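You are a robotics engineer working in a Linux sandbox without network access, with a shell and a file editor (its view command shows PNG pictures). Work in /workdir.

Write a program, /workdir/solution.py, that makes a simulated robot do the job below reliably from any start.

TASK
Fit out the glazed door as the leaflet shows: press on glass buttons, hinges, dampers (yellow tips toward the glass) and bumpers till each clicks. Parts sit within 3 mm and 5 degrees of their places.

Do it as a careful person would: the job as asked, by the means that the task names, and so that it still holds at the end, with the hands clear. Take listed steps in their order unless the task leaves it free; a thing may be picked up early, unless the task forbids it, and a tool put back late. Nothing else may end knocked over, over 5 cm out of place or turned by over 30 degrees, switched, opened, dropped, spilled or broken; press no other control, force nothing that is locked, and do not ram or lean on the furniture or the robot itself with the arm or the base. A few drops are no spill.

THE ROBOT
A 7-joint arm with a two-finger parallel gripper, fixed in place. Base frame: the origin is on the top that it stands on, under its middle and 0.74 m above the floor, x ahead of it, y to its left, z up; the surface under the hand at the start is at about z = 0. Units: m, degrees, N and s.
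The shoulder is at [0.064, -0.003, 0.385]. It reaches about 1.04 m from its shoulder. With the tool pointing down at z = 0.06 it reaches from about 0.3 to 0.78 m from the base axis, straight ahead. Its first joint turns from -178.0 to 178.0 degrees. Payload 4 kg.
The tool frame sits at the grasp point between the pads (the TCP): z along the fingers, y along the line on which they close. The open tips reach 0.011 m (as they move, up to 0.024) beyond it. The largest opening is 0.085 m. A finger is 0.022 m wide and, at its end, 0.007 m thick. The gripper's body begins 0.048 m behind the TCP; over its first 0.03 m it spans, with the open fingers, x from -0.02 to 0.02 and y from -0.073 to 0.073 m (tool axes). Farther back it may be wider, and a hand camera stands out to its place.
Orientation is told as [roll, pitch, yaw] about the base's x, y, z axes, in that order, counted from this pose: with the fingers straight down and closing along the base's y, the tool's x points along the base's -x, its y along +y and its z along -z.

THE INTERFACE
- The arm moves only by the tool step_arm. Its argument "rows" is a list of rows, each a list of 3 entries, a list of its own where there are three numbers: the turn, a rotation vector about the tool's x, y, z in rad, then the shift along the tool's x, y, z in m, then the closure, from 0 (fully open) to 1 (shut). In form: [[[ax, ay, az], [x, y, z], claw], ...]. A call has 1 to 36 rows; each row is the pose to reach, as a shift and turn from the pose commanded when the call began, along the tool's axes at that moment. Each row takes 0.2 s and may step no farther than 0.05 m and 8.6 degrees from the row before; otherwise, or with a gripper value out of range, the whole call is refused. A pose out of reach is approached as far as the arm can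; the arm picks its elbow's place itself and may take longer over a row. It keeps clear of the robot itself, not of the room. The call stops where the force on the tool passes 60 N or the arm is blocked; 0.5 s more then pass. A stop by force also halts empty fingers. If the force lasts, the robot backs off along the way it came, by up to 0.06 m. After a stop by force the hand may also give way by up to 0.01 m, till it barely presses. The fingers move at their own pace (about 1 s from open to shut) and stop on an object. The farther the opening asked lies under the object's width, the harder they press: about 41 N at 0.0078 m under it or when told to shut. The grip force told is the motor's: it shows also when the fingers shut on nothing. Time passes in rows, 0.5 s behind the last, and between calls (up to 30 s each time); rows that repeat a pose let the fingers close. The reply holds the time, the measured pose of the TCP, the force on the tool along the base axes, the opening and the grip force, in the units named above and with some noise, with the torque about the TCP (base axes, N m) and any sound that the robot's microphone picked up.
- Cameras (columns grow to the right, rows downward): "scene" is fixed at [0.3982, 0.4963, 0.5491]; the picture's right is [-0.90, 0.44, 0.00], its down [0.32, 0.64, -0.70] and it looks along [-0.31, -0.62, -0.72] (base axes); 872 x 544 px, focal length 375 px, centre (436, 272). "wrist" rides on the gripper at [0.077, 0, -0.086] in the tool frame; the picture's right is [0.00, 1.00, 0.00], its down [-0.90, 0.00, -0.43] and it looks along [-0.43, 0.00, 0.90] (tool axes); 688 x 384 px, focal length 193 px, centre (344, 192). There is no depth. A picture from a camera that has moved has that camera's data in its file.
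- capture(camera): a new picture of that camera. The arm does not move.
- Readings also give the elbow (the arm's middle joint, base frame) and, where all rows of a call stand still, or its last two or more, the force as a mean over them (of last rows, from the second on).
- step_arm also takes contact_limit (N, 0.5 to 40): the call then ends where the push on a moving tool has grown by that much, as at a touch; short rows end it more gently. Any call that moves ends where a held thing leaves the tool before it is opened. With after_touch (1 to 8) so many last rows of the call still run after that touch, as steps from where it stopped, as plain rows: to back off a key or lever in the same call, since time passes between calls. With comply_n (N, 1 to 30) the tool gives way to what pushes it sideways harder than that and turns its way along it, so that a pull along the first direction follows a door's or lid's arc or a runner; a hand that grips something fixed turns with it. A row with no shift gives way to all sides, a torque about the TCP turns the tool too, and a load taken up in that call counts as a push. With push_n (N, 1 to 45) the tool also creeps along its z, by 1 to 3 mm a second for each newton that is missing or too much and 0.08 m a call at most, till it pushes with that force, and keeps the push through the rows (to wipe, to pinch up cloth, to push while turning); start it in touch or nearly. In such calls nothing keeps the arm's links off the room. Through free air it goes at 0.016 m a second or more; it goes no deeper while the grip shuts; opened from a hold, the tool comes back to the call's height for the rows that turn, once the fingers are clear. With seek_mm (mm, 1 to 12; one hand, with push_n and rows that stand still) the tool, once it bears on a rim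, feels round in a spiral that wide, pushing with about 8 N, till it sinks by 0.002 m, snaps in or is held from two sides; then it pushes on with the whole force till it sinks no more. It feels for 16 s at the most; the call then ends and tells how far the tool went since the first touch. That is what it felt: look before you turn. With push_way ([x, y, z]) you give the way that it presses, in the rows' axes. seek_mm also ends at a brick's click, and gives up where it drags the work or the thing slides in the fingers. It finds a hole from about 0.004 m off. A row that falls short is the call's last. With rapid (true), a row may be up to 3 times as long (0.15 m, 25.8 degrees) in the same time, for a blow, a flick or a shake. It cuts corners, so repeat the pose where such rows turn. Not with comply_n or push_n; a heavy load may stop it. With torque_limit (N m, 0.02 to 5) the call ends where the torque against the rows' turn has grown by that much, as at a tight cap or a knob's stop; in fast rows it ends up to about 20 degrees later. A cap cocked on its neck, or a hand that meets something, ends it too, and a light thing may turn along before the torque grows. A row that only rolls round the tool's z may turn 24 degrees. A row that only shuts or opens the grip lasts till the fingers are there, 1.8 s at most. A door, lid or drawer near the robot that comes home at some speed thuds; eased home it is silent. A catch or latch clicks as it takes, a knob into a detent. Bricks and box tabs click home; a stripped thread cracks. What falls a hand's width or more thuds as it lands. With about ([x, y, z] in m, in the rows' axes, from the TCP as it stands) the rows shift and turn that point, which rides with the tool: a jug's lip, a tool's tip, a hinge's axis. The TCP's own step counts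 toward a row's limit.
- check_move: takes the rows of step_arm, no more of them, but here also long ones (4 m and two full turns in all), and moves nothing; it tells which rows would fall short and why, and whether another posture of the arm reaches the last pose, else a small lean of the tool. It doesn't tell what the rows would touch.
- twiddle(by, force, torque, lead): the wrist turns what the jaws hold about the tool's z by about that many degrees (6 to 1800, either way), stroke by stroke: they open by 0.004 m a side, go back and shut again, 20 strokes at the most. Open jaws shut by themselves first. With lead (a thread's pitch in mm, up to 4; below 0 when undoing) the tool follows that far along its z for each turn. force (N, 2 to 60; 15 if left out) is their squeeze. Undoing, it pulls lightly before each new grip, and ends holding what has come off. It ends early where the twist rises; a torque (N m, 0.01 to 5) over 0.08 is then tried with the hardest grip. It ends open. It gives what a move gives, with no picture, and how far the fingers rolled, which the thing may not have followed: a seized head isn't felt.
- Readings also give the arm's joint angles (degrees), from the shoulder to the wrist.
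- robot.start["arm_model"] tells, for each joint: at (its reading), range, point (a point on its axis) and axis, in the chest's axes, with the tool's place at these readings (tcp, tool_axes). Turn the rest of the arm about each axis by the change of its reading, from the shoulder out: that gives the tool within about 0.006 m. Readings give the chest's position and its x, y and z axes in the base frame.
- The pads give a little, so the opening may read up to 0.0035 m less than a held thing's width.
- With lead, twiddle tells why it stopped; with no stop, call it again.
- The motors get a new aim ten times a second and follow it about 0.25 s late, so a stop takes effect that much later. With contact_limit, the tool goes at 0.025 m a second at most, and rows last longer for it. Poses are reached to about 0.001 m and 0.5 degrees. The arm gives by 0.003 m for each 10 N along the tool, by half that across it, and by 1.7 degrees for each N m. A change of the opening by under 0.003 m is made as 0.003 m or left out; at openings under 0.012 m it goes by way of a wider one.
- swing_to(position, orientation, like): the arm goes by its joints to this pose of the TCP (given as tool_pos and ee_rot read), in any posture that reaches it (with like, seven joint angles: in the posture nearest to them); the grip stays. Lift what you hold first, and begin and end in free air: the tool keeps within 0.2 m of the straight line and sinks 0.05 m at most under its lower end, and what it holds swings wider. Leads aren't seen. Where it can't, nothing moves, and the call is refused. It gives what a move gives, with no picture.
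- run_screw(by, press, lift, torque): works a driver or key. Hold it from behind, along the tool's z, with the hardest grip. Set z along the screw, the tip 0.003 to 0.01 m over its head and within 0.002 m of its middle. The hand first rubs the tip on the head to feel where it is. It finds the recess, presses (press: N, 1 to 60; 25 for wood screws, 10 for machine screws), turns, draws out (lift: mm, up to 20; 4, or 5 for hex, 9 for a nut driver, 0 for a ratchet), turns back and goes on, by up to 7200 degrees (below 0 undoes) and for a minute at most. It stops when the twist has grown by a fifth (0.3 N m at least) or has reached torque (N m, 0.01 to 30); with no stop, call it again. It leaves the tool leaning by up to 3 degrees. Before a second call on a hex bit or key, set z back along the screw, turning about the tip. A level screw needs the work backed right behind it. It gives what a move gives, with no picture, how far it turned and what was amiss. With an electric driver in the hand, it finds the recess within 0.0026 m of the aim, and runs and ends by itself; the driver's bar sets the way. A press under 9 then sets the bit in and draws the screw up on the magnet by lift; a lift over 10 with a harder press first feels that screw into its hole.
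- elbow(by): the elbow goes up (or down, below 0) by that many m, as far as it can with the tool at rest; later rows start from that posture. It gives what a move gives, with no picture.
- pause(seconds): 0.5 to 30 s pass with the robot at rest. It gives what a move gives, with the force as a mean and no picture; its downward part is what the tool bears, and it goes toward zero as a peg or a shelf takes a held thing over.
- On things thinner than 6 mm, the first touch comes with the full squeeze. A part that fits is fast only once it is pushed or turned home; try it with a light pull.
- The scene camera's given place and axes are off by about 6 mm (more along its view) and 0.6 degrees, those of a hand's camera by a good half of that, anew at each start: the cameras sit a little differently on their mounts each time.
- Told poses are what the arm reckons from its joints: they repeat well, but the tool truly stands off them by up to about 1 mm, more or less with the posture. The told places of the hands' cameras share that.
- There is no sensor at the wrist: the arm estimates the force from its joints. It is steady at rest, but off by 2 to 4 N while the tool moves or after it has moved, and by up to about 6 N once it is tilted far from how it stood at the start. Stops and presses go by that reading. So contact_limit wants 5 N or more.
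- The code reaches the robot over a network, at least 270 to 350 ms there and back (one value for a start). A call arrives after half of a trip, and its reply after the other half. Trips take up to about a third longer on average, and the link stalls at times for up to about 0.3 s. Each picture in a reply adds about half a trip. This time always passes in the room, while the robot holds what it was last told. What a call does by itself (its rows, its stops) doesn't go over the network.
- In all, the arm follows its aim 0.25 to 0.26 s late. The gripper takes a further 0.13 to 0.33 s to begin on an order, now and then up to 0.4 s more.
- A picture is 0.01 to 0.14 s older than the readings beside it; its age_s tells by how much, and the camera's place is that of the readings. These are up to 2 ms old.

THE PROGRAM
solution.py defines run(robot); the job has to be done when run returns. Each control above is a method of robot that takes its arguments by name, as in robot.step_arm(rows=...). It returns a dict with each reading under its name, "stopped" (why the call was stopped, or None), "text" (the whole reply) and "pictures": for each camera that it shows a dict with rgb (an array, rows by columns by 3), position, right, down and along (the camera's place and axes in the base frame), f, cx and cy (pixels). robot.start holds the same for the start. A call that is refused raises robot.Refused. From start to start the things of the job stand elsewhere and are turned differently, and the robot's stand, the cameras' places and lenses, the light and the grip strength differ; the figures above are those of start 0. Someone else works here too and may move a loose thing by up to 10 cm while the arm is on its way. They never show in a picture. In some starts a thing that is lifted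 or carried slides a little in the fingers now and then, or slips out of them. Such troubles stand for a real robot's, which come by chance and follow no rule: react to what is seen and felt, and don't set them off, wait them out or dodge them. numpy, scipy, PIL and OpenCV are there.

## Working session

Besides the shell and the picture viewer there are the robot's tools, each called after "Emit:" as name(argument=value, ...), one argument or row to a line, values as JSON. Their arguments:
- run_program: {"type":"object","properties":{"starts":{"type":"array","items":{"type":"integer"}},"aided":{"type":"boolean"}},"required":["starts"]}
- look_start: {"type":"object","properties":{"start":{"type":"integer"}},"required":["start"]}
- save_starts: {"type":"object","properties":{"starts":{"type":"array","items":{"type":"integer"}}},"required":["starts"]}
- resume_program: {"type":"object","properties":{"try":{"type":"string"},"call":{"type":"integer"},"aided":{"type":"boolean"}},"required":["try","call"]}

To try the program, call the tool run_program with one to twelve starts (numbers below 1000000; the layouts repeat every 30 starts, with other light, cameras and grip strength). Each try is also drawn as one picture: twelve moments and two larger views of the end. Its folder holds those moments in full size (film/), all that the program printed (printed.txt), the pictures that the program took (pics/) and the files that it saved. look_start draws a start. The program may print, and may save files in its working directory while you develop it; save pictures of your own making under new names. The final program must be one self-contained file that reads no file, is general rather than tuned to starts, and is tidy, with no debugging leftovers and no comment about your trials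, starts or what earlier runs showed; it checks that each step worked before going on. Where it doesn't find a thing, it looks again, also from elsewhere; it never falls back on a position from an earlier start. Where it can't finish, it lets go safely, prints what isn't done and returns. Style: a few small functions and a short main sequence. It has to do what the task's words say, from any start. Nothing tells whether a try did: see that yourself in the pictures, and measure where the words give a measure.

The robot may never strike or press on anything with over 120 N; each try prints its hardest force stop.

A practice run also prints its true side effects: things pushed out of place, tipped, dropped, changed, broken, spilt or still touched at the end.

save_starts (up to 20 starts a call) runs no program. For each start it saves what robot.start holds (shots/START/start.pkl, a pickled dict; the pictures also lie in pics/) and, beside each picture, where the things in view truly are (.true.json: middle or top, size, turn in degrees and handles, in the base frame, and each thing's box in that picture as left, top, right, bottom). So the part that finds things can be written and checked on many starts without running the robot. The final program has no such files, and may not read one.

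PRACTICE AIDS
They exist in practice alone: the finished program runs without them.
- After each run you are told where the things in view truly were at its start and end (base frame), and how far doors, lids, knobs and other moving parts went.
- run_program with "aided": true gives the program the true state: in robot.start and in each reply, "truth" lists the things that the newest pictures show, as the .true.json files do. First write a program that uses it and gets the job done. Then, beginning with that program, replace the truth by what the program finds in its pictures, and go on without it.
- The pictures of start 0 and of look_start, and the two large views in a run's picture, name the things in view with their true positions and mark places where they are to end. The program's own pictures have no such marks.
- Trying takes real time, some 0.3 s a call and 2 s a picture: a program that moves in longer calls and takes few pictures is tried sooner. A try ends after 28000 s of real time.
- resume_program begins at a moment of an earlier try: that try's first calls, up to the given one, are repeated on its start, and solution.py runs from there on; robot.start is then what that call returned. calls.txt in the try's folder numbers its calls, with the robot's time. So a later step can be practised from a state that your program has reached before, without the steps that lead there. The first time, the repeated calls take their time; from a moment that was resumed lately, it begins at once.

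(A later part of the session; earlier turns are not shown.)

View /workdir/v/sc2.jpg

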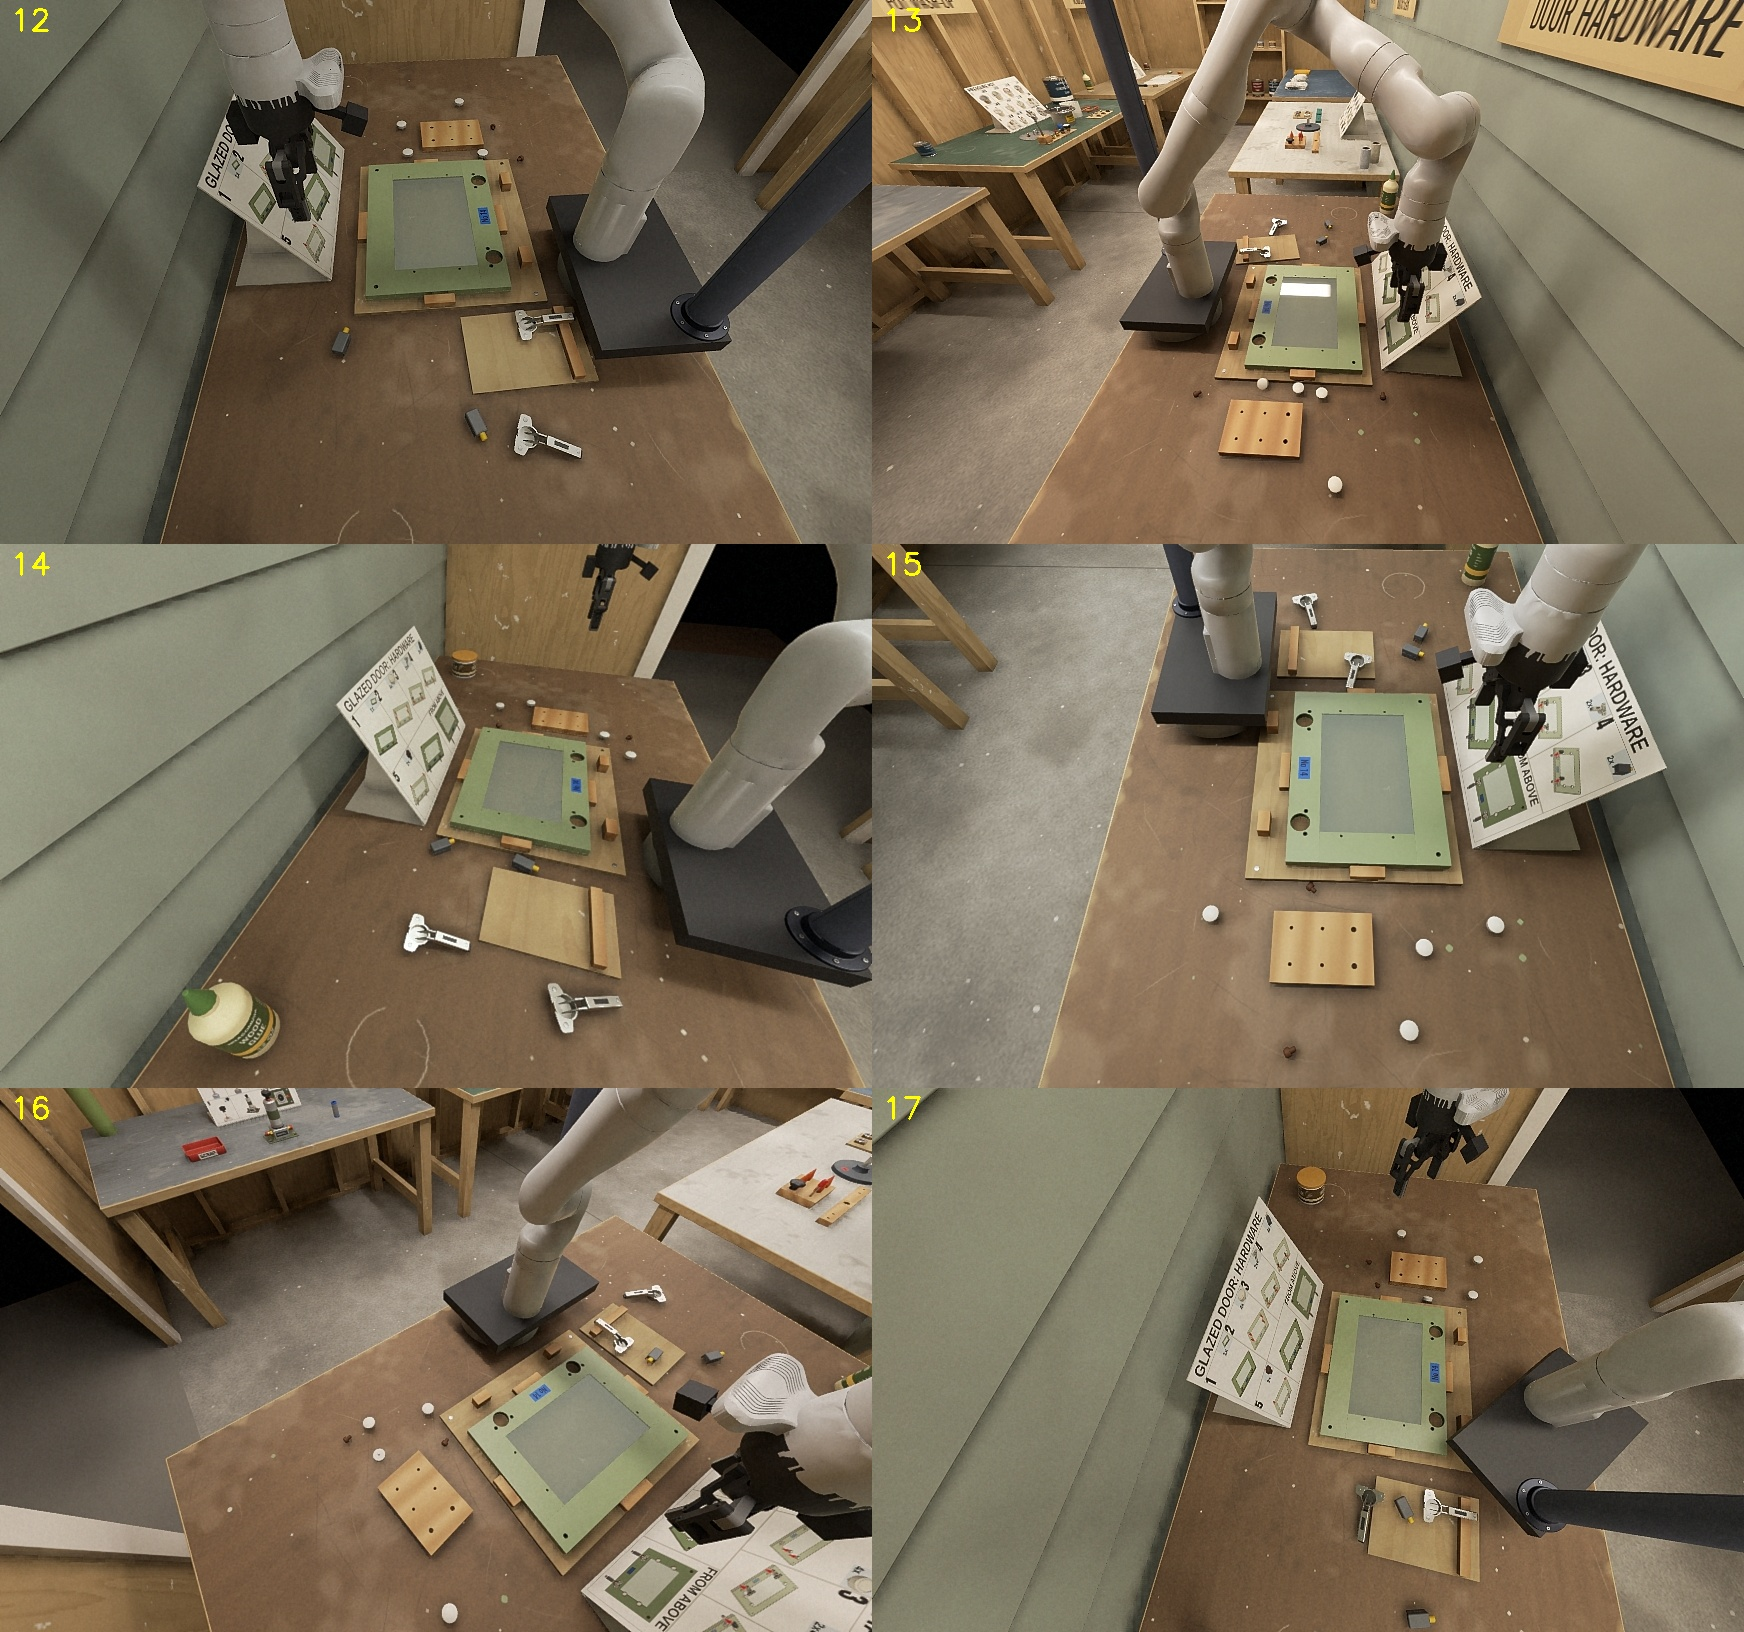

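```bash
cd /workdir; cat > lib0.py <<'E'
import numpy as np, cv2, pickle
from scipy.spatial.transform import Rotation as Rot
DOWN=np.diag([-1.,1.,-1.])
CAM_P=np.array([0.077,0,-0.086])
def Rz(d): return Rot.from_euler('z',d,degrees=True).as_matrix()
def Ry(d): return Rot.from_euler('y',d,degrees=True).as_matrix()
def Rx(d): return Rot.from_euler('x',d,degrees=True).as_matrix()
def ori(r): return Rot.from_euler('xyz',r['ee_rot'],degrees=True).as_matrix()@DOWN
class Arm:
    def __init__(s,robot):
        s.r=robot; s.last=robot.start; s.p=np.array(s.last['tool_pos']); s.R=ori(s.last); s.claw=0.; s.n=0
    def sync(s):
        s.p=np.array(s.last['tool_pos']); s.R=ori(s.last)
    def move(s,p=None,R=None,claw=None,step=0.04,hold=0,**kw):
        p=s.p if p is None else np.array(p,float); R=s.R if R is None else R
        claw=s.claw if claw is None else claw
        d=s.R.T@(p-s.p); rv=Rot.from_matrix(s.R.T@R).as_rotvec()
        n=int(max(1,np.ceil(np.linalg.norm(d)/step),np.ceil(np.degrees(np.linalg.norm(rv))/8)))
        rows=[[list(rv*k/n),list(d*k/n),claw] for k in range(1,n+1)]
        rows+=[rows[-1]]*hold
        s.last=s.r.step_arm(rows=rows,**kw); s.p=p; s.R=R; s.claw=claw
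        print('move',np.round(p,4),'->',s.last['tool_pos'],s.last['ee_rot'],s.last['force'],s.last['grip_width'],s.last['stopped'],list(s.last['pictures']),s.last['joint angles'])
        return s.last
    def shot(s,name,cam='wrist'):
        r=s.r.capture(camera=cam); pickle.dump(r,open(name+'.pkl','wb')); return r
E
cat lib0.py > solution.py; cat >> solution.py <<'E'
def run(robot):
    a=Arm(robot)
    print([ (t['name'],t['centre']) for t in robot.start['truth']] if isinstance(robot.start['truth'],list) else robot.start['truth'])
    a.move([0.36,-0.127,0.33],DOWN); print(a.last['text'])
    a.shot('top')
    for i,y in enumerate((-0.02,-0.127,-0.23)):
        a.move([0.53,y,0.20],Ry(-15)@DOWN); a.shot(f'leaf{i}')
    for i,y in enumerate((-0.23,-0.127,-0.02)):
        a.move([0.51,y,0.11],Ry(-15)@DOWN); a.shot(f'leaf{i+3}')
    a.move([0.36,-0.1,0.15],DOWN); a.shot('door')
    a.move([0.3,0.02,0.08],DOWN); a.shot('door2')
    a.move([0.36,0.14,0.08],DOWN); a.shot('damper')
    a.move([0.45,0.26,0.08],DOWN); a.shot('hinge')
    a.move([0.45,0.26,0.2],DOWN)
    a.move([0.45,-0.35,0.2],DOWN)
    a.move([0.455,-0.347,0.05],DOWN); a.shot('button')
    a.move([0.435,-0.492,0.05],DOWN); a.shot('bumper')
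    a.move([0.3,-0.42,0.07],DOWN); a.shot('peg')
    print(a.last['text'])
E
```

```text
(no output)
```

Emit:
run_program(
  starts=[1],
  aided=true,
)

```text
start 1: the program ran to its end; ended at 37 s after 30 calls; force stops 0; side effects: none; picture: runs/004_start1/film.png
truly, at the start (base frame, m): glass button middle [0.2, -0.479, 0.018], turned 9.0 degrees; glass button middle [0.33, -0.543, 0.01], turned -114.0 degrees; glass button middle [0.533, -0.393, 0.01], turned 6.0 degrees; glass button middle [0.455, -0.347, 0.01], turned -37.0 degrees; cup hinge middle [0.145, 0.382, 0.011], turned -90.0 degrees; cup hinge middle [0.48, 0.254, 0.011], turned -66.0 degrees; clip-on damper middle [0.388, 0.283, 0.018], turned 165.0 degrees; clip-on damper middle [0.353, 0.14, 0.014], turned 158.0 degrees; door bumper middle [0.435, -0.492, 0.007], turned 171.0 degrees; peg block middle [0.272, -0.419, 0.009], turned -88.0 degrees; glazed door middle [0.36, -0.1, 0.025], turned -90.0 degrees; leaflet middle [0.657, -0.127, 0.133], turned -91.0 degrees
truly, at the end (base frame, m): glass button middle [0.2, -0.479, 0.018], turned 9.0 degrees; glass button middle [0.33, -0.543, 0.01], turned -114.0 degrees; glass button middle [0.533, -0.393, 0.01], turned 6.0 degrees; glass button middle [0.455, -0.347, 0.01], turned -37.0 degrees; cup hinge middle [0.145, 0.382, 0.011], turned -90.0 degrees; cup hinge middle [0.48, 0.254, 0.011], turned -66.0 degrees; clip-on damper middle [0.388, 0.283, 0.018], turned 165.0 degrees; clip-on damper middle [0.353, 0.14, 0.014], turned 158.0 degrees; door bumper middle [0.435, -0.492, 0.007], turned 171.0 degrees; peg block middle [0.272, -0.419, 0.009], turned -88.0 degrees; glazed door middle [0.36, -0.1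, 0.025], turned -90.0 degrees; tub of wood filler middle [0.645, -0.7, 0.034], turned -77.0 degrees
 ] -> [0.5292, -0.1267, 0.1998] [0.1, -15.0, 0.1] [-0.4, 1.8, 0.7] 0.0852 None [] [-12.1, 30.8, 8.6, 111.3, -22.1, 25.7, -141.9]
move [ 0.53 -0.23  0.2 ] -> [0.5295, -0.2298, 0.2003] [0.2, -15.0, 0.1] [0.9, 1.7, 0.9] 0.0852 None [] [-27.1, 34.7, 5.5, 102.8, -21.4, 31.6, -131.4]
move [ 0.51 -0.23  0.11] -> [0.5092, -0.2298, 0.1102] [0.0, -15.0, 0.0] [0.3, -0.5, 1.0] 0.0852 None [] [-32.9, 43.8, -1.2, 109.0, -26.6, 15.9, -123.0]
move [ 0.51  -0.127  0.11 ] -> [0.5097, -0.1267, 0.1103] [-0.2, -15.0, 0.0] [-0.1, -1.5, -0.2] 0.0852 None [] [-19.3, 41.0, -0.4, 117.7, -32.6, 8.2, -129.2]
move [ 0.51 -0.02  0.11] -> [0.5098, -0.0196, 0.1103] [-0.1, -15.0, 0.0] [-0.3, -0.6, 0.7] 0.0852 None [] [-0.5, 39.9, 3.6, 121.7, -40.3, 4.6, -137.2]
move [ 0.36 -0.1   0.15] -> [0.3592, -0.1001, 0.1503] [0.1, 0.0, -0.2] [0.3, 1.2, 1.1] 0.0852 None [] [-4.5, 29.5, 19.0, 130.7, -24.3, 23.1, -136.5]
move [0.3  0.02 0.08] -> [0.2999, 0.0198, 0.0803] [0.0, 0.1, -0.2] [0.1, -0.4, 1.9] 0.0852 None [] [-3.1, 41.8, -10.2, 145.1, -47.3, -9.3, -137.9]
move [0.36 0.14 0.08] -> [0.3592, 0.1409, 0.08] [0.0, 0.2, -0.2] [-0.9, -0.2, 1.7] 0.0852 None [] [39.7, 42.8, 20.2, 129.4, -54.9, 16.7, -151.0]
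move [0.45 0.26 0.08] -> [0.4495, 0.2603, 0.0806] [-0.2, 0.2, -0.2] [-1.4, -0.3, 0.6] 0.0852 None [] [60.1, 55.4, 42.4, 103.1, -52.9, 44.1, -169.2]
move [0.45 0.26 0.2 ] -> [0.4494, 0.2605, 0.2009] [0.2, -0.1, -0.3] [0.4, 0.7, -0.9] 0.0852 None [] [70.5, 48.5, 62.5, 100.5, -48.6, 62.5, -171.3]
move [ 0.45 -0.35  0.2 ] -> [0.4501, -0.3492, 0.2006] [0.1, 0.0, -0.2] [-1.0, 2.0, 0.3] 0.0852 None [] [-12.0, 50.6, 54.8, 88.3, -44.2, 64.9, -103.8]
move [ 0.455 -0.347  0.05 ] -> [0.4547, -0.346, 0.0499] [0.1, 0.1, -0.2] [-0.4, 0.1, 2.0] 0.0852 None [] [-15.7, 64.2, 45.5, 91.0, -56.4, 50.5, -96.7]
move [ 0.435 -0.492  0.05 ] -> [0.4347, -0.4906, 0.0497] [0.3, 0.1, -0.2] [-1.0, 2.0, 1.2] 0.0852 None [] [-32.1, 71.9, 47.7, 67.2, -52.6, 62.3, -97.6]
move [ 0.3  -0.42  0.07] -> [0.2991, -0.4203, 0.0698] [0.1, 0.1, -0.2] [0.5, 0.8, 1.4] 0.0852 None [] [-32.8, 59.1, 45.7, 100.2, -56.8, 47.2, -73.5]
time_s: 36.3
tool_pos: [0.2991, -0.4203, 0.0698]
ee_rot: [0.1, 0.1, -0.2]
force: [0.5, 0.8, 1.4]
wrist_torque: [0.02, 0.1, 0.25]
grip_width: 0.0852
grip_force: 0.1
joint angles: [-32.8, 59.1, 45.7, 100.2, -56.8, 47.2, -73.5]
elbow: [0.3619, -0.2031, 0.5969]
joints allow a turn about the tool's z of: [110.0, -350.0]
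chest position: [-0.0001, 0.0001, 0.3849]
chest axes: [[1.0, 0.0, 0.0], [0.0, 1.0, 0.0], [0.0, 0.0, 1.0]]
```

```bash
cd /workdir; ls runs/004_start1 runs/004_start1/pics | head -60; head -20 runs/004_start1/printed.txt | cut -c1-400; cat > mont.py <<'E'
import sys,pickle,cv2,numpy as np
def load(f):
    if f.endswith('.pkl'):
        r=pickle.load(open(f,'rb')); return list(r['pictures'].values())[-1]['rgb'][:,:,::-1].copy()
    return cv2.imread(f)
out,cols,sc=sys.argv[1],int(sys.argv[2]),float(sys.argv[3])
ims=[cv2.resize(load(f),None,fx=sc,fy=sc,interpolation=cv2.INTER_CUBIC if sc>1 else cv2.INTER_AREA) for f in sys.argv[4:]]
h=max(i.shape[0] for i in ims); w=max(i.shape[1] for i in ims)
ims=[np.pad(i,((0,h-i.shape[0]),(0,w-i.shape[1]),(0,0))) for i in ims]
while len(ims)%cols: ims.append(ims[0]*0)
cv2.imwrite(out,np.vstack([np.hstack(ims[i:i+cols]) for i in range(0,len(ims),cols)]))
E
d=runs/004_start1; python3 mont.py v/a.jpg 2 1.3 $d/leaf{0,2,5,3}.pkl;  python3 mont.py v/b.jpg 2 1.3 $d/{door,door2,damper,hinge,button,bumper}.pkl
```

```text
runs/004_start1:
bumper.pkl
button.pkl
calls.txt
damper.pkl
door.pkl
door2.pkl
film
film.png
hinge.pkl
leaf0.pkl
leaf1.pkl
leaf2.pkl
leaf3.pkl
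leaf4.pkl
leaf5.pkl
peg.pkl
pics
printed.txt
solution.py
top.pkl

runs/004_start1/pics:
000_scene.json
000_scene.png
000_wrist.json
000_wrist.png
002_wrist.json
002_wrist.png
004_wrist.json
004_wrist.png
007_wrist.json
007_wrist.png
009_wrist.json
009_wrist.png
011_wrist.json
011_wrist.png
014_wrist.json
014_wrist.png
016_wrist.json
016_wrist.png
018_wrist.json
018_wrist.png
021_wrist.json
021_wrist.png
023_wrist.json
023_wrist.png
025_wrist.json
025_wrist.png
031_wrist.json
031_wrist.png
033_wrist.json
033_wrist.png
035_wrist.json
035_wrist.png
[('glass button', [0.2, -0.479, 0.018]), ('glass button', [0.33, -0.543, 0.01]), ('glass button', [0.533, -0.393, 0.01]), ('glass button', [0.455, -0.347, 0.01]), ('cup hinge', [0.145, 0.382, 0.011]), ('cup hinge', [0.48, 0.254, 0.011]), ('clip-on damper', [0.388, 0.283, 0.018]), ('clip-on damper', [0.353, 0.14, 0.014]), ('door bumper', [0.435, -0.492, 0.007]), ('peg block', [0.272, -0.419, 0.009]
move [ 0.36  -0.127  0.33 ] -> [0.3599, -0.1266, 0.3305] [-0.1, 0.0, 0.0] [-0.2, -1.2, 1.8] 0.0852 None [] [-21.7, 7.6, 1.6, 113.4, -0.2, 59.0, -156.7]
time_s: 2.0
tool_pos: [0.3599, -0.1266, 0.3305]
ee_rot: [-0.1, 0.0, 0.0]
force: [-0.2, -1.2, 1.8]
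wrist_torque: [0.22, -0.21, 0.13]
grip_width: 0.0852
grip_force: 0.1
joint angles: [-21.7, 7.6, 1.6, 113.4, -0.2, 59.0, -156.7]
elbow: [0.1099, -0.0262, 0.8022]
joints allow a turn about the tool's z of: [20.0, -360.0]
chest position: [-0.0001, 0.0001, 0.3849]
chest axes: [[1.0, 0.0, 0.0], [0.0, 1.0, 0.0], [0.0, 0.0, 1.0]]
move [ 0.53 -0.02  0.2 ] -> [0.5294, -0.0196, 0.1995] [0.0, -14.7, 0.0] [-1.5, -0.4, 1.7] 0.0852 None [] [6.6, 29.3, 13.2, 114.9, -19.6, 22.8, -158.7]
move [ 0.53  -0.127  0.2  ] -> [0.5292, -0.1267, 0.1998] [0.1, -15.0, 0.1] [-0.4, 1.8, 0.7] 0.0852 None [] [-12.1, 30.8, 8.6, 111.3, -22.1, 25.7, -141.9]
move [ 0.53 -0.23  0.2 ] -> [0.5295, -0.2298, 0.2003] [0.2, -15.0, 0.1] [0.9, 1.7, 0.9] 0.0852 None [] [-27.1, 34.7, 5.5, 102.8, -21.4, 31.6, -131.4]
move [ 0.51 -0.23  0.11] -> [0.5092, -0.2298, 0.1102] [0.0, -15.0, 0.0] [0.3, -0.5, 1.0] 0.0852 None [] [-32.9, 43.8, -1.2, 109.0, -26.6, 15.9, -123.0]
move [ 0.51  -0.127  0.11 ] -> [0.5097, -0.1267, 0.1103] [-0.2, -15.0, 0.0] [-0.1, -1.5, -0.2] 0.0852 None [] [-19.3, 41.0, -0.4, 117.7, -32.6, 8.2, -129.2]
move [ 0.51 -0.02  0.11] -> [0.5098, -0.0196, 0.1103] [-0.1, -15.0, 0.0] [-0.3, -0.6, 0.7] 0.0852 None [] [-0.5, 39.9, 3.6, 121.7, -40.3, 4.6, -137.2]
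```

View /workdir/v/a.jpg

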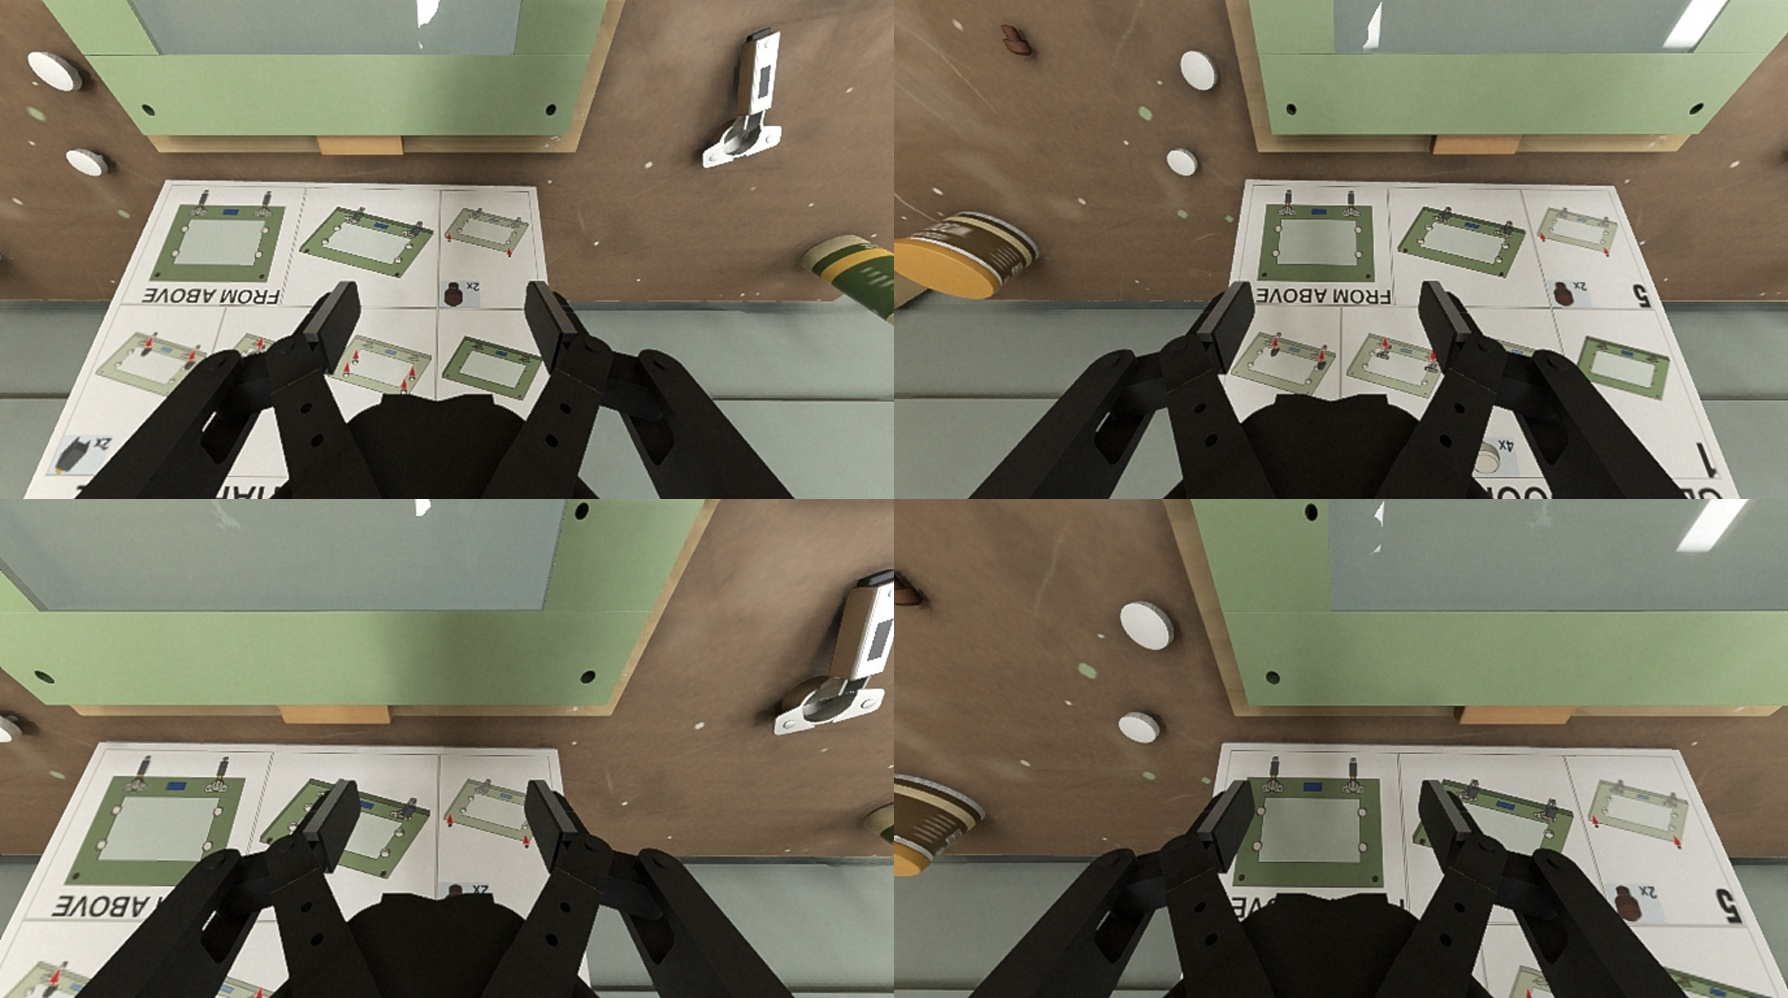

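View /workdir/v/b.jpg

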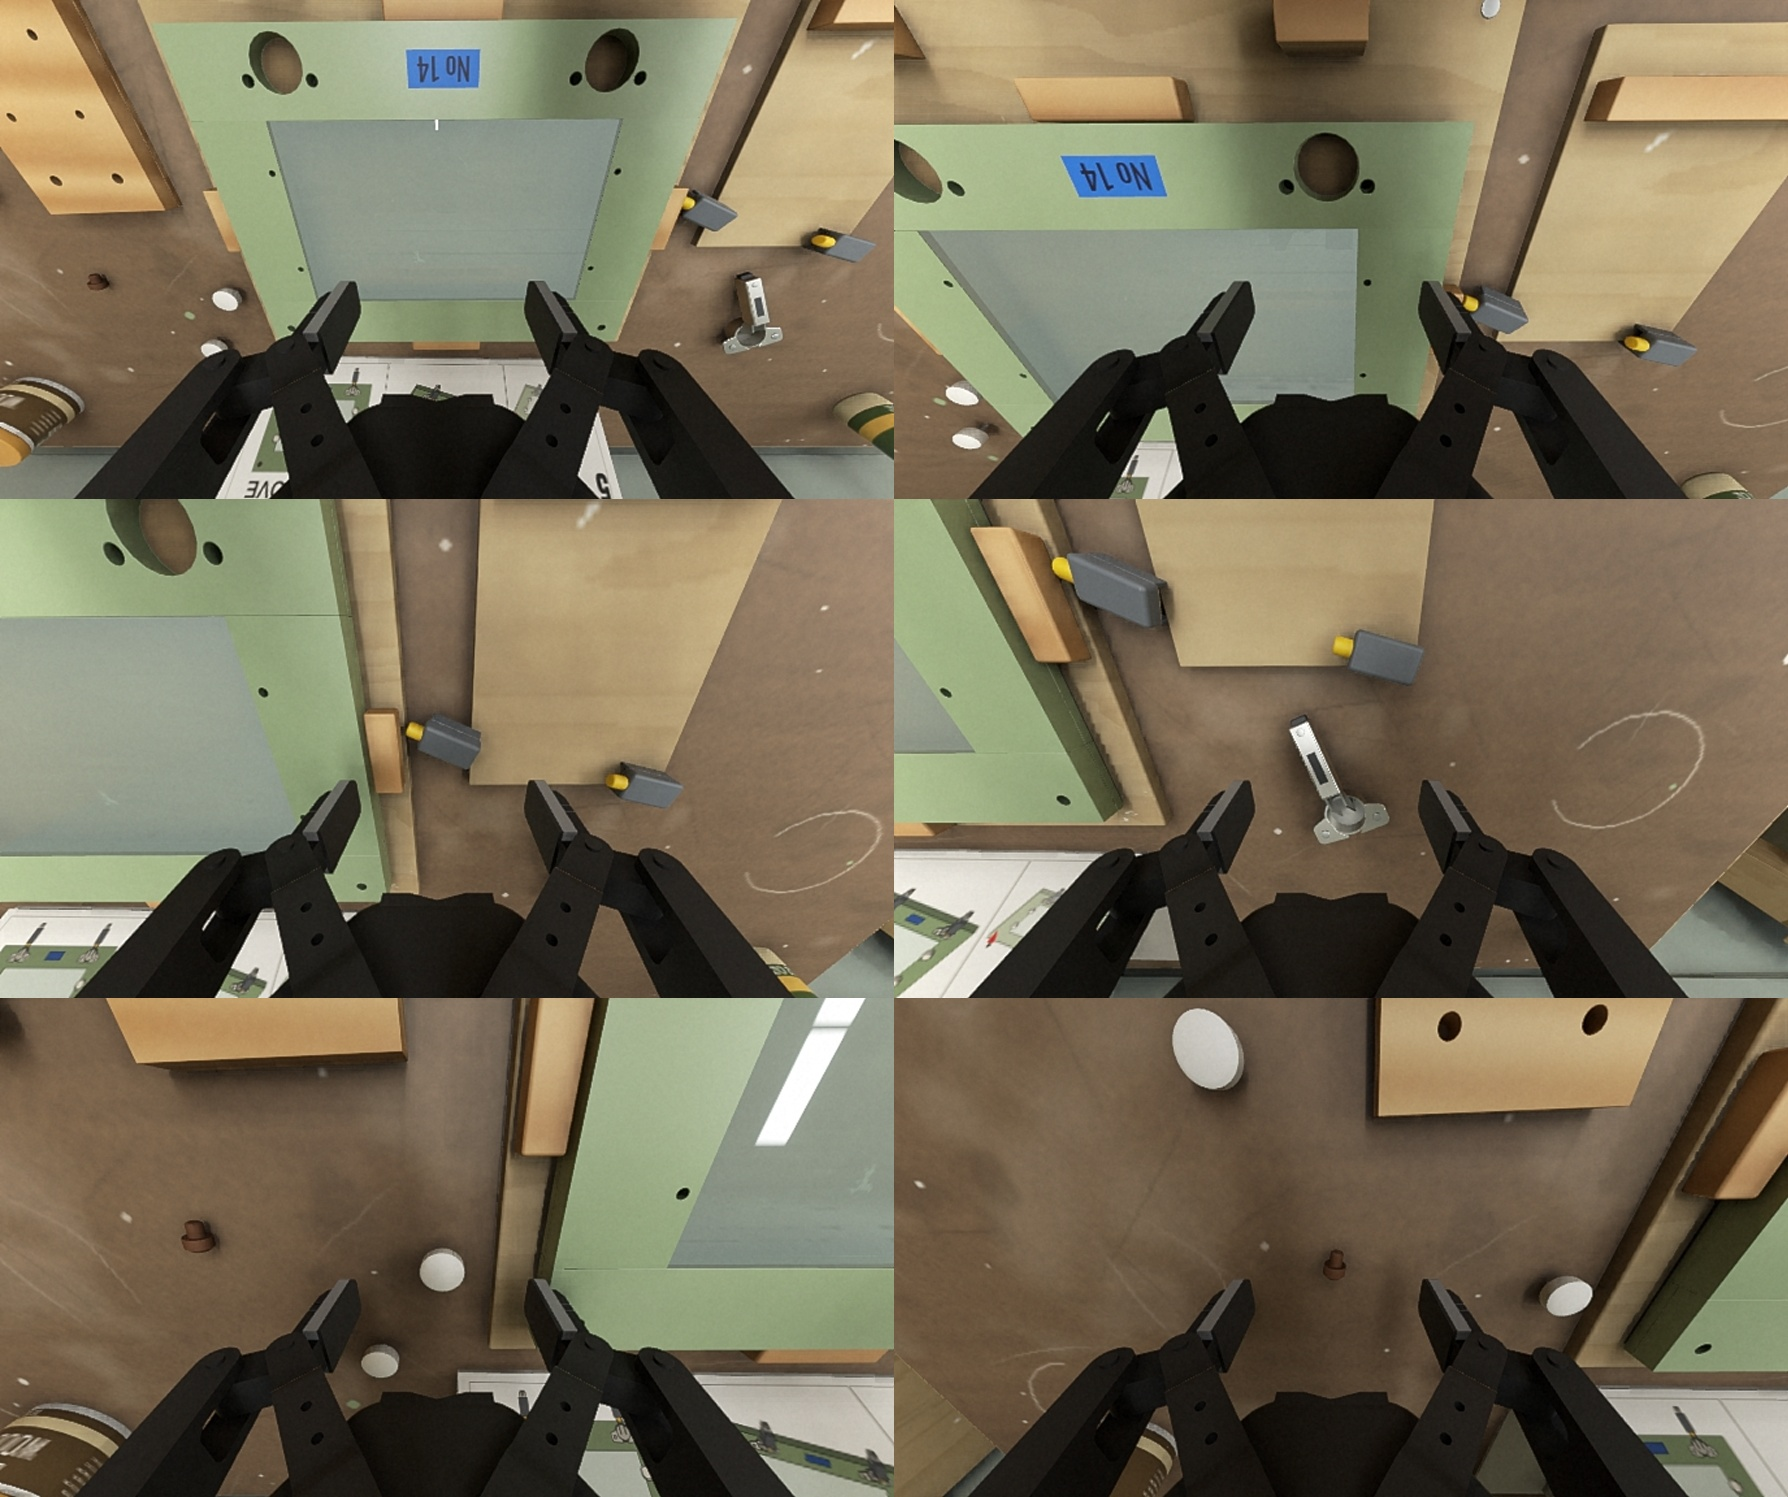

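```bash
cd /workdir; cat >> lib0.py <<'E'
def tool_from(z,y):
    z=np.array(z,float); z/=np.linalg.norm(z); y=np.array(y,float); y-=z*(y@z); y/=np.linalg.norm(y)
    return np.column_stack([np.cross(y,z),y,z])
def euler(R): return list(Rot.from_matrix(R@DOWN).as_euler('xyz',degrees=True))
class Kin:
    def __init__(s,start):
        m=start['arm_model']; c=np.array(start['chest position'])
        s.q0=np.radians(m['at']); s.lim=np.radians(m['range']); s.pt=np.array(m['point'])+c
        s.ax=np.array(m['axis']); s.ax/=np.linalg.norm(s.ax,axis=1)[:,None]
        s.tcp=np.array(m['tcp'])+c; s.R=np.array(m['tool_axes']).T
    def fk(s,q):
        R=np.eye(3); t=np.zeros(3); P=[];A=[]
        for i in range(7):
            P.append(R@s.pt[i]+t); A.append(R@s.ax[i])
            Ri=cv2.Rodrigues(s.ax[i]*(q[i]-s.q0[i]))[0]
            t=t+R@(s.pt[i]-Ri@s.pt[i]); R=R@Ri
        return R@s.tcp+t,R@s.R,np.array(P),np.array(A)
    def ik(s,p,R,q):
        q=np.array(q,float)
        for it in range(80):
            p1,R1,P,A=s.fk(q)
            e=np.r_[p-p1,0.3*cv2.Rodrigues(R@R1.T)[0].ravel()]
            if np.linalg.norm(e)<2e-4: return q
            J=np.r_[np.cross(A,p1-P).T,0.3*A.T]
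            dq=J.T@np.linalg.solve(J@J.T+1e-4*np.eye(6),e)
            q=np.clip(q+dq*min(1,0.4/np.abs(dq).max()),s.lim[:,0]+.02,s.lim[:,1]-.02)
    def best(s,p,R):
        out=[]
        az=np.arctan2(p[1],p[0]-.06)
        for q7 in (-2,0,2):
          for q5,q6 in ((0,1),(0,-.5),(1,-.7),(-1,-.7)):
            q=s.ik(p,R,[az,.6,0,1.8,q5,q6,q7])
            if q is not None: out.append((abs(q[2])+.3*abs(q[4]),q))
        return min(out,key=lambda x:x[0])[1] if out else None
def swing(a,k,p,R):
    p=np.array(p,float); q=k.best(p,R)
    if q is None: print('no ik',p); return False
    try: a.last=a.r.swing_to(position=list(p),orientation=euler(R),like=list(np.degrees(q)))
    except a.r.Refused as e: print('refused',e); return False
    a.p=p;a.R=R
    print('swing',np.round(p,3),np.degrees(q).round(),a.last['tool_pos'],a.last['joint angles'],a.last['stopped'],a.last['time_s']); return True
E
cat lib0.py > solution.py; cat >> solution.py <<'E'
def run(robot):
    a=Arm(robot); k=Kin(robot.start)
    a.move([0.42,-0.2,0.33],DOWN)
    R=Ry(-50)@DOWN
    swing(a,k,[0.5,-0.27,0.3],R)
    for i,(x,y,z) in enumerate(((0.6,-0.28,0.235),(0.6,-0.18,0.235),(0.6,-0.08,0.235),(0.56,-0.12,0.15),(0.56,-0.26,0.15))):
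        a.move([x,y,z],R); a.shot(f'leaf{i}')
    a.move([0.5,-0.2,0.25],R)
    def orbit(name,c,azs,tilt=50,dist=0.045):
        c=np.array(c)
        for az in azs:
            R=Rz(az)@Ry(-tilt)@Rz(180)@DOWN
            p=c-R[:,2]*dist+[0,0,0.0]
            a.move([a.p[0],a.p[1],0.2])
            if swing(a,k,[p[0],p[1],0.2],R):
                a.move(p); a.shot(f'{name}_{az}')
    def orbit2(name,c,azs,tilt=35):
        c=np.array(c)
        for az in azs:
            R=Rz(az)@Ry(-tilt)@DOWN
            p=c+[0,0,0.035]+Rz(az)@[0.02,0,0]
            a.move([a.p[0],a.p[1],0.2])
            if swing(a,k,[p[0],p[1],0.2],R):
                a.move(p); a.shot(f'{name}_{az}')
    orbit2('hinge',[0.145,0.382,0.015],(0,45,90,135,180),25)
    orbit2('damper',[0.388,0.283,0.018],(-15,30,75,165),25)
    a.move([a.p[0],a.p[1],0.25])
    swing(a,k,[0.4,0,0.25],DOWN)
    orbit2('button',[0.33,-0.543,0.0],(-90,0),35)
    orbit2('bumper',[0.435,-0.492,0.0],(-90,0),15)
E
```

```text
(no output)
```

Emit:
run_program(
  starts=[1],
  aided=true,
)

```text
start 1: the program ran to its end; ended at 207 s after 67 calls; force stops 0; side effects: none; picture: runs/005_start1/film.png
truly, at the start (base frame, m): glass button middle [0.2, -0.479, 0.018], turned 9.0 degrees; glass button middle [0.33, -0.543, 0.01], turned -114.0 degrees; glass button middle [0.533, -0.393, 0.01], turned 6.0 degrees; glass button middle [0.455, -0.347, 0.01], turned -37.0 degrees; cup hinge middle [0.145, 0.382, 0.011], turned -90.0 degrees; cup hinge middle [0.48, 0.254, 0.011], turned -66.0 degrees; clip-on damper middle [0.388, 0.283, 0.018], turned 165.0 degrees; clip-on damper middle [0.353, 0.14, 0.014], turned 158.0 degrees; door bumper middle [0.435, -0.492, 0.007], turned 171.0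 degrees; peg block middle [0.272, -0.419, 0.009], turned -88.0 degrees; glazed door middle [0.36, -0.1, 0.025], turned -90.0 degrees; leaflet middle [0.657, -0.127, 0.133], turned -91.0 degrees
truly, at the end (base frame, m): glass button middle [0.2, -0.479, 0.018], turned 9.0 degrees; glass button middle [0.33, -0.543, 0.01], turned -114.0 degrees; glass button middle [0.533, -0.393, 0.01], turned 6.0 degrees; glass button middle [0.455, -0.347, 0.01], turned -37.0 degrees; cup hinge middle [0.145, 0.382, 0.011], turned -90.0 degrees; cup hinge middle [0.48, 0.254, 0.011], turned -66.0 degrees; clip-on damper middle [0.388, 0.283, 0.018], turned 165.0 degrees; clip-on damper middle [0.353, 0.14, 0.014], turned 158.0 degrees; door bumper middle [0.435, -0.492, 0.007], turned 171.0 degrees; peg block middle [0.272, -0.419, 0.009], turned -88.0 degrees; tub of wood filler middle [0.645, -0.7, 0.034], turned -77.0 degrees; glazed door middle [0.36, -0.1, 0.025], turned -90.0 degrees; leaflet middle [0.657, -0.127, 0.133], turned -91.0 degrees
, 75.0] [0.1, -0.6, -1.1] 0.0852 None [] [16.7, 29.4, -18.3, 123.1, -37.7, 13.2, -100.6]
swing [0.369 0.288 0.2  ] [ 36.  42.   9.  93. -25.  67. -29.] [0.3691, 0.2885, 0.1996] [35.4, 41.6, 8.1, 92.9, -24.1, 66.8, -29.9] None 124.0
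move [0.3687 0.2882 0.053 ] -> [0.369, 0.2885, 0.0525] [-0.1, -25.1, 165.0] [0.7, 1.0, 1.8] 0.0852 None [] [32.9, 57.7, 4.5, 94.2, -28.1, 50.3, -22.6]
move [0.3687 0.2882 0.25  ] -> [0.3686, 0.2878, 0.2505] [-0.2, -24.8, 165.0] [0.1, -0.7, 0.4] 0.0852 None [] [35.6, 36.8, 8.8, 90.8, -23.0, 73.1, -32.1]
swing [0.4  0.   0.25] [  14.   17.   17.  120.   -7.   44. -172.] [0.3999, 0.0004, 0.2497] [15.8, 17.4, 19.9, 119.7, -8.4, 44.4, -170.7] None 136.0
move [0.4 0.  0.2] -> [0.4003, -0.0001, 0.1996] [0.0, 0.3, 0.0] [0.1, 0.8, 2.6] 0.0852 None [] [17.6, 24.3, 23.4, 123.5, -16.4, 35.4, -162.7]
swing [ 0.33  -0.563  0.2  ] [-37.  43.  28. 102.   7.   9. 137.] [0.3306, -0.5626, 0.1998] [-37.5, 43.3, 27.1, 101.6, 11.8, 9.4, 131.9] None 153.2
move [ 0.33  -0.563  0.035] -> [0.3298, -0.5635, 0.0351] [0.2, -35.1, -90.2] [0.2, 2.5, 1.2] 0.0852 None [] [-37.3, 64.5, 27.6, 100.6, 2.6, -8.4, 131.4]
move [ 0.33  -0.563  0.2  ] -> [0.3298, -0.5632, 0.2007] [0.2, -35.0, -90.2] [0.4, 1.3, 0.0] 0.0852 None [] [-37.6, 43.1, 27.2, 101.6, 10.6, 9.6, 133.2]
swing [ 0.35  -0.543  0.2  ] [-89.  51. -19.  82. -28.  45. -83.] [0.3503, -0.5436, 0.2005] [-87.8, 50.7, -17.0, 81.5, -30.3, 45.3, -81.2] None 170.0
move [ 0.35  -0.543  0.035] -> [0.3498, -0.543, 0.0353] [0.0, -35.0, 0.2] [0.7, 0.5, 1.1] 0.0852 None [] [-89.5, 68.8, -20.2, 80.5, -32.1, 31.3, -69.6]
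move [ 0.35  -0.543  0.2  ] -> [0.3497, -0.543, 0.2006] [-0.1, -34.9, 0.2] [-0.6, 0.6, 0.0] 0.0852 None [] [-87.6, 50.5, -16.7, 81.6, -30.5, 45.3, -81.2]
swing [ 0.435 -0.512  0.2  ] [-50.  47.  -2.  76.  15.  46. 129.] [0.4352, -0.5122, 0.2007] [-50.7, 47.3, -2.7, 75.6, 16.0, 46.9, 128.9] None 185.8
move [ 0.435 -0.512  0.035] -> [0.4353, -0.5121, 0.0351] [0.0, -14.8, -90.1] [-1.4, 0.3, 0.1] 0.0852 None [] [-49.0, 62.7, 0.4, 78.0, 19.4, 29.4, 122.9]
move [ 0.435 -0.512  0.2  ] -> [0.4353, -0.5113, 0.199] [0.0, -14.9, -90.1] [0.0, 0.1, 1.1] 0.0852 None [] [-50.8, 47.4, -3.1, 75.8, 16.6, 46.7, 128.4]
swing [ 0.455 -0.492  0.2  ] [ -59.   49.   -2.   73.  -14.   51. -115.] [0.4551, -0.4918, 0.1994] [-56.7, 48.6, 1.3, 72.9, -17.1, 51.5, -112.5] None 203.9
move [ 0.455 -0.492  0.035] -> [0.4552, -0.4915, 0.035] [-0.2, -14.8, 0.1] [-0.2, 0.6, 0.3] 0.0852 None [] [-58.3, 63.7, -1.8, 75.2, -19.2, 34.3, -107.0]
```

```bash
cd /workdir; d=runs/005_start1; ls $d | tr '\n' ' '; cat > crop.py <<'E'
import sys,pickle,cv2,numpy as np
# out cols scale x0 y0 x1 y1 flip files
from PIL import Image
def load(f):
    if f.endswith('.pkl'):
        r=pickle.load(open(f,'rb')); return list(r['pictures'].values())[-1]['rgb'][:,:,::-1].copy()
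    return cv2.imread(f)
out,cols,sc=sys.argv[1],int(sys.argv[2]),float(sys.argv[3]); x0,y0,x1,y1,fl=map(int,sys.argv[4:9])
ims=[cv2.resize(load(f)[y0:y1,x0:x1],None,fx=sc,fy=sc,interpolation=cv2.INTER_CUBIC) for f in sys.argv[9:]]
if fl: ims=[i[::-1,::-1] for i in ims]
while len(ims)%cols: ims.append(ims[0]*0)
cv2.imwrite(out,np.vstack([np.hstack(ims[i:i+cols]) for i in range(0,len(ims),cols)]))
E
python3 crop.py v/a.jpg 2 2 150 0 540 230 1 $d/leaf{0,1,3,4}.pkl
```

```text
bumper_-90.pkl bumper_0.pkl button_-90.pkl button_0.pkl calls.txt damper_-15.pkl damper_165.pkl damper_30.pkl damper_75.pkl film film.png hinge_0.pkl hinge_135.pkl hinge_180.pkl hinge_45.pkl hinge_90.pkl leaf0.pkl leaf1.pkl leaf2.pkl leaf3.pkl leaf4.pkl pics printed.txt solution.py 
```

View /workdir/v/a.jpg

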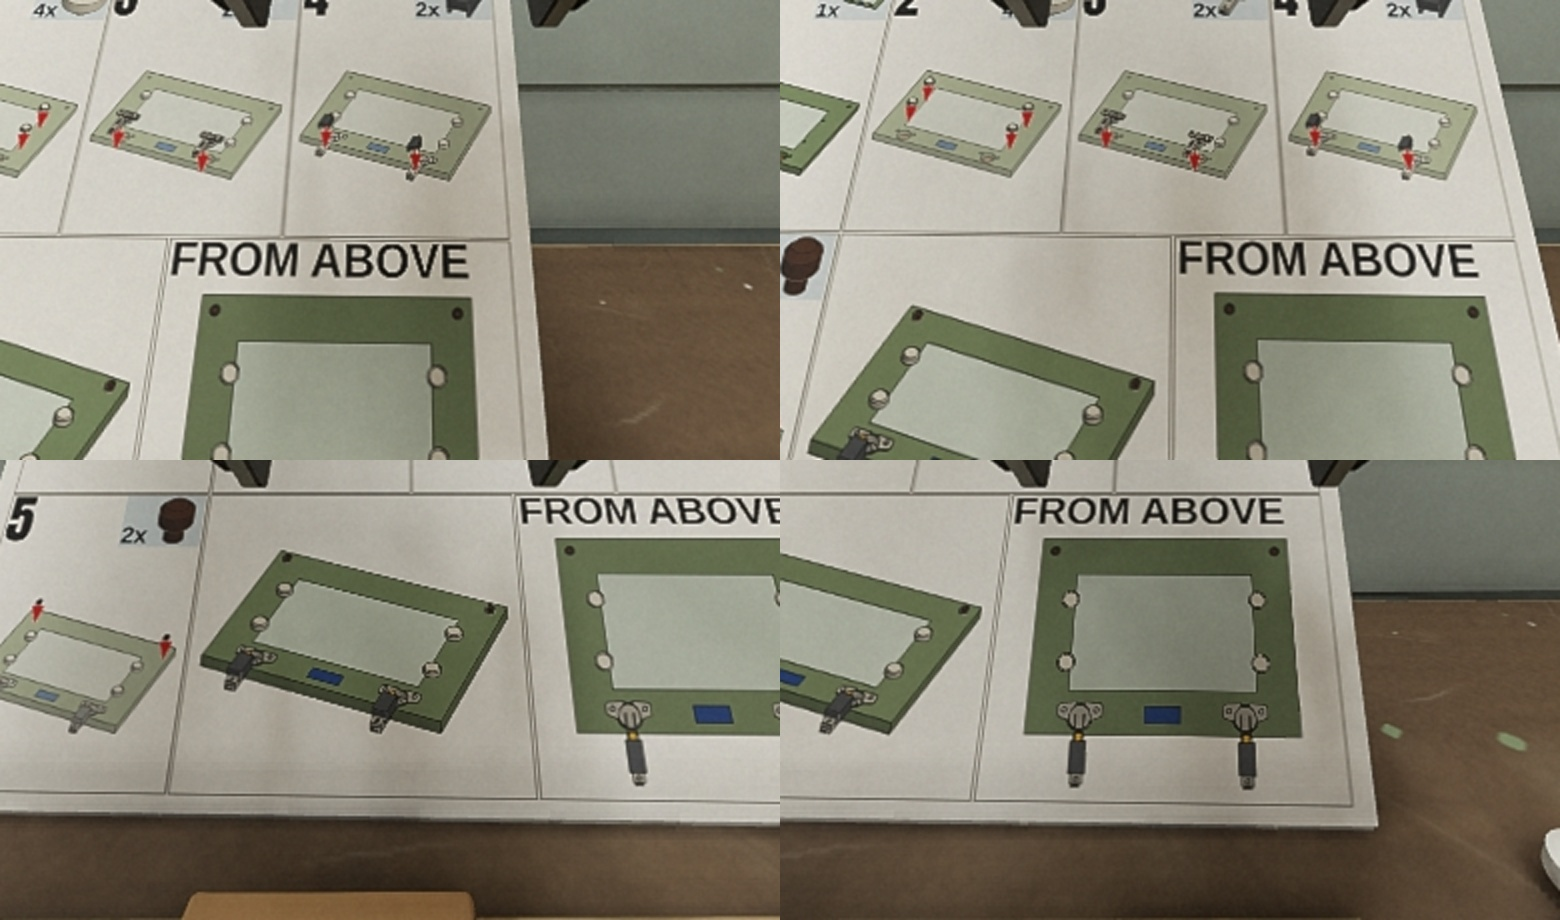

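```bash
cd /workdir; d=runs/005_start1; python3 crop.py v/a.jpg 3 2.3 224 30 464 230 1 $d/hinge_{0,45,90,135,180}.pkl $d/damper_{-15,30,75,165}.pkl;  python3 crop.py v/b.jpg 4 4 294 60 394 190 1 $d/{button_0,button_-90,bumper_0,bumper_-90}.pkl
```

```text
(no output)
```

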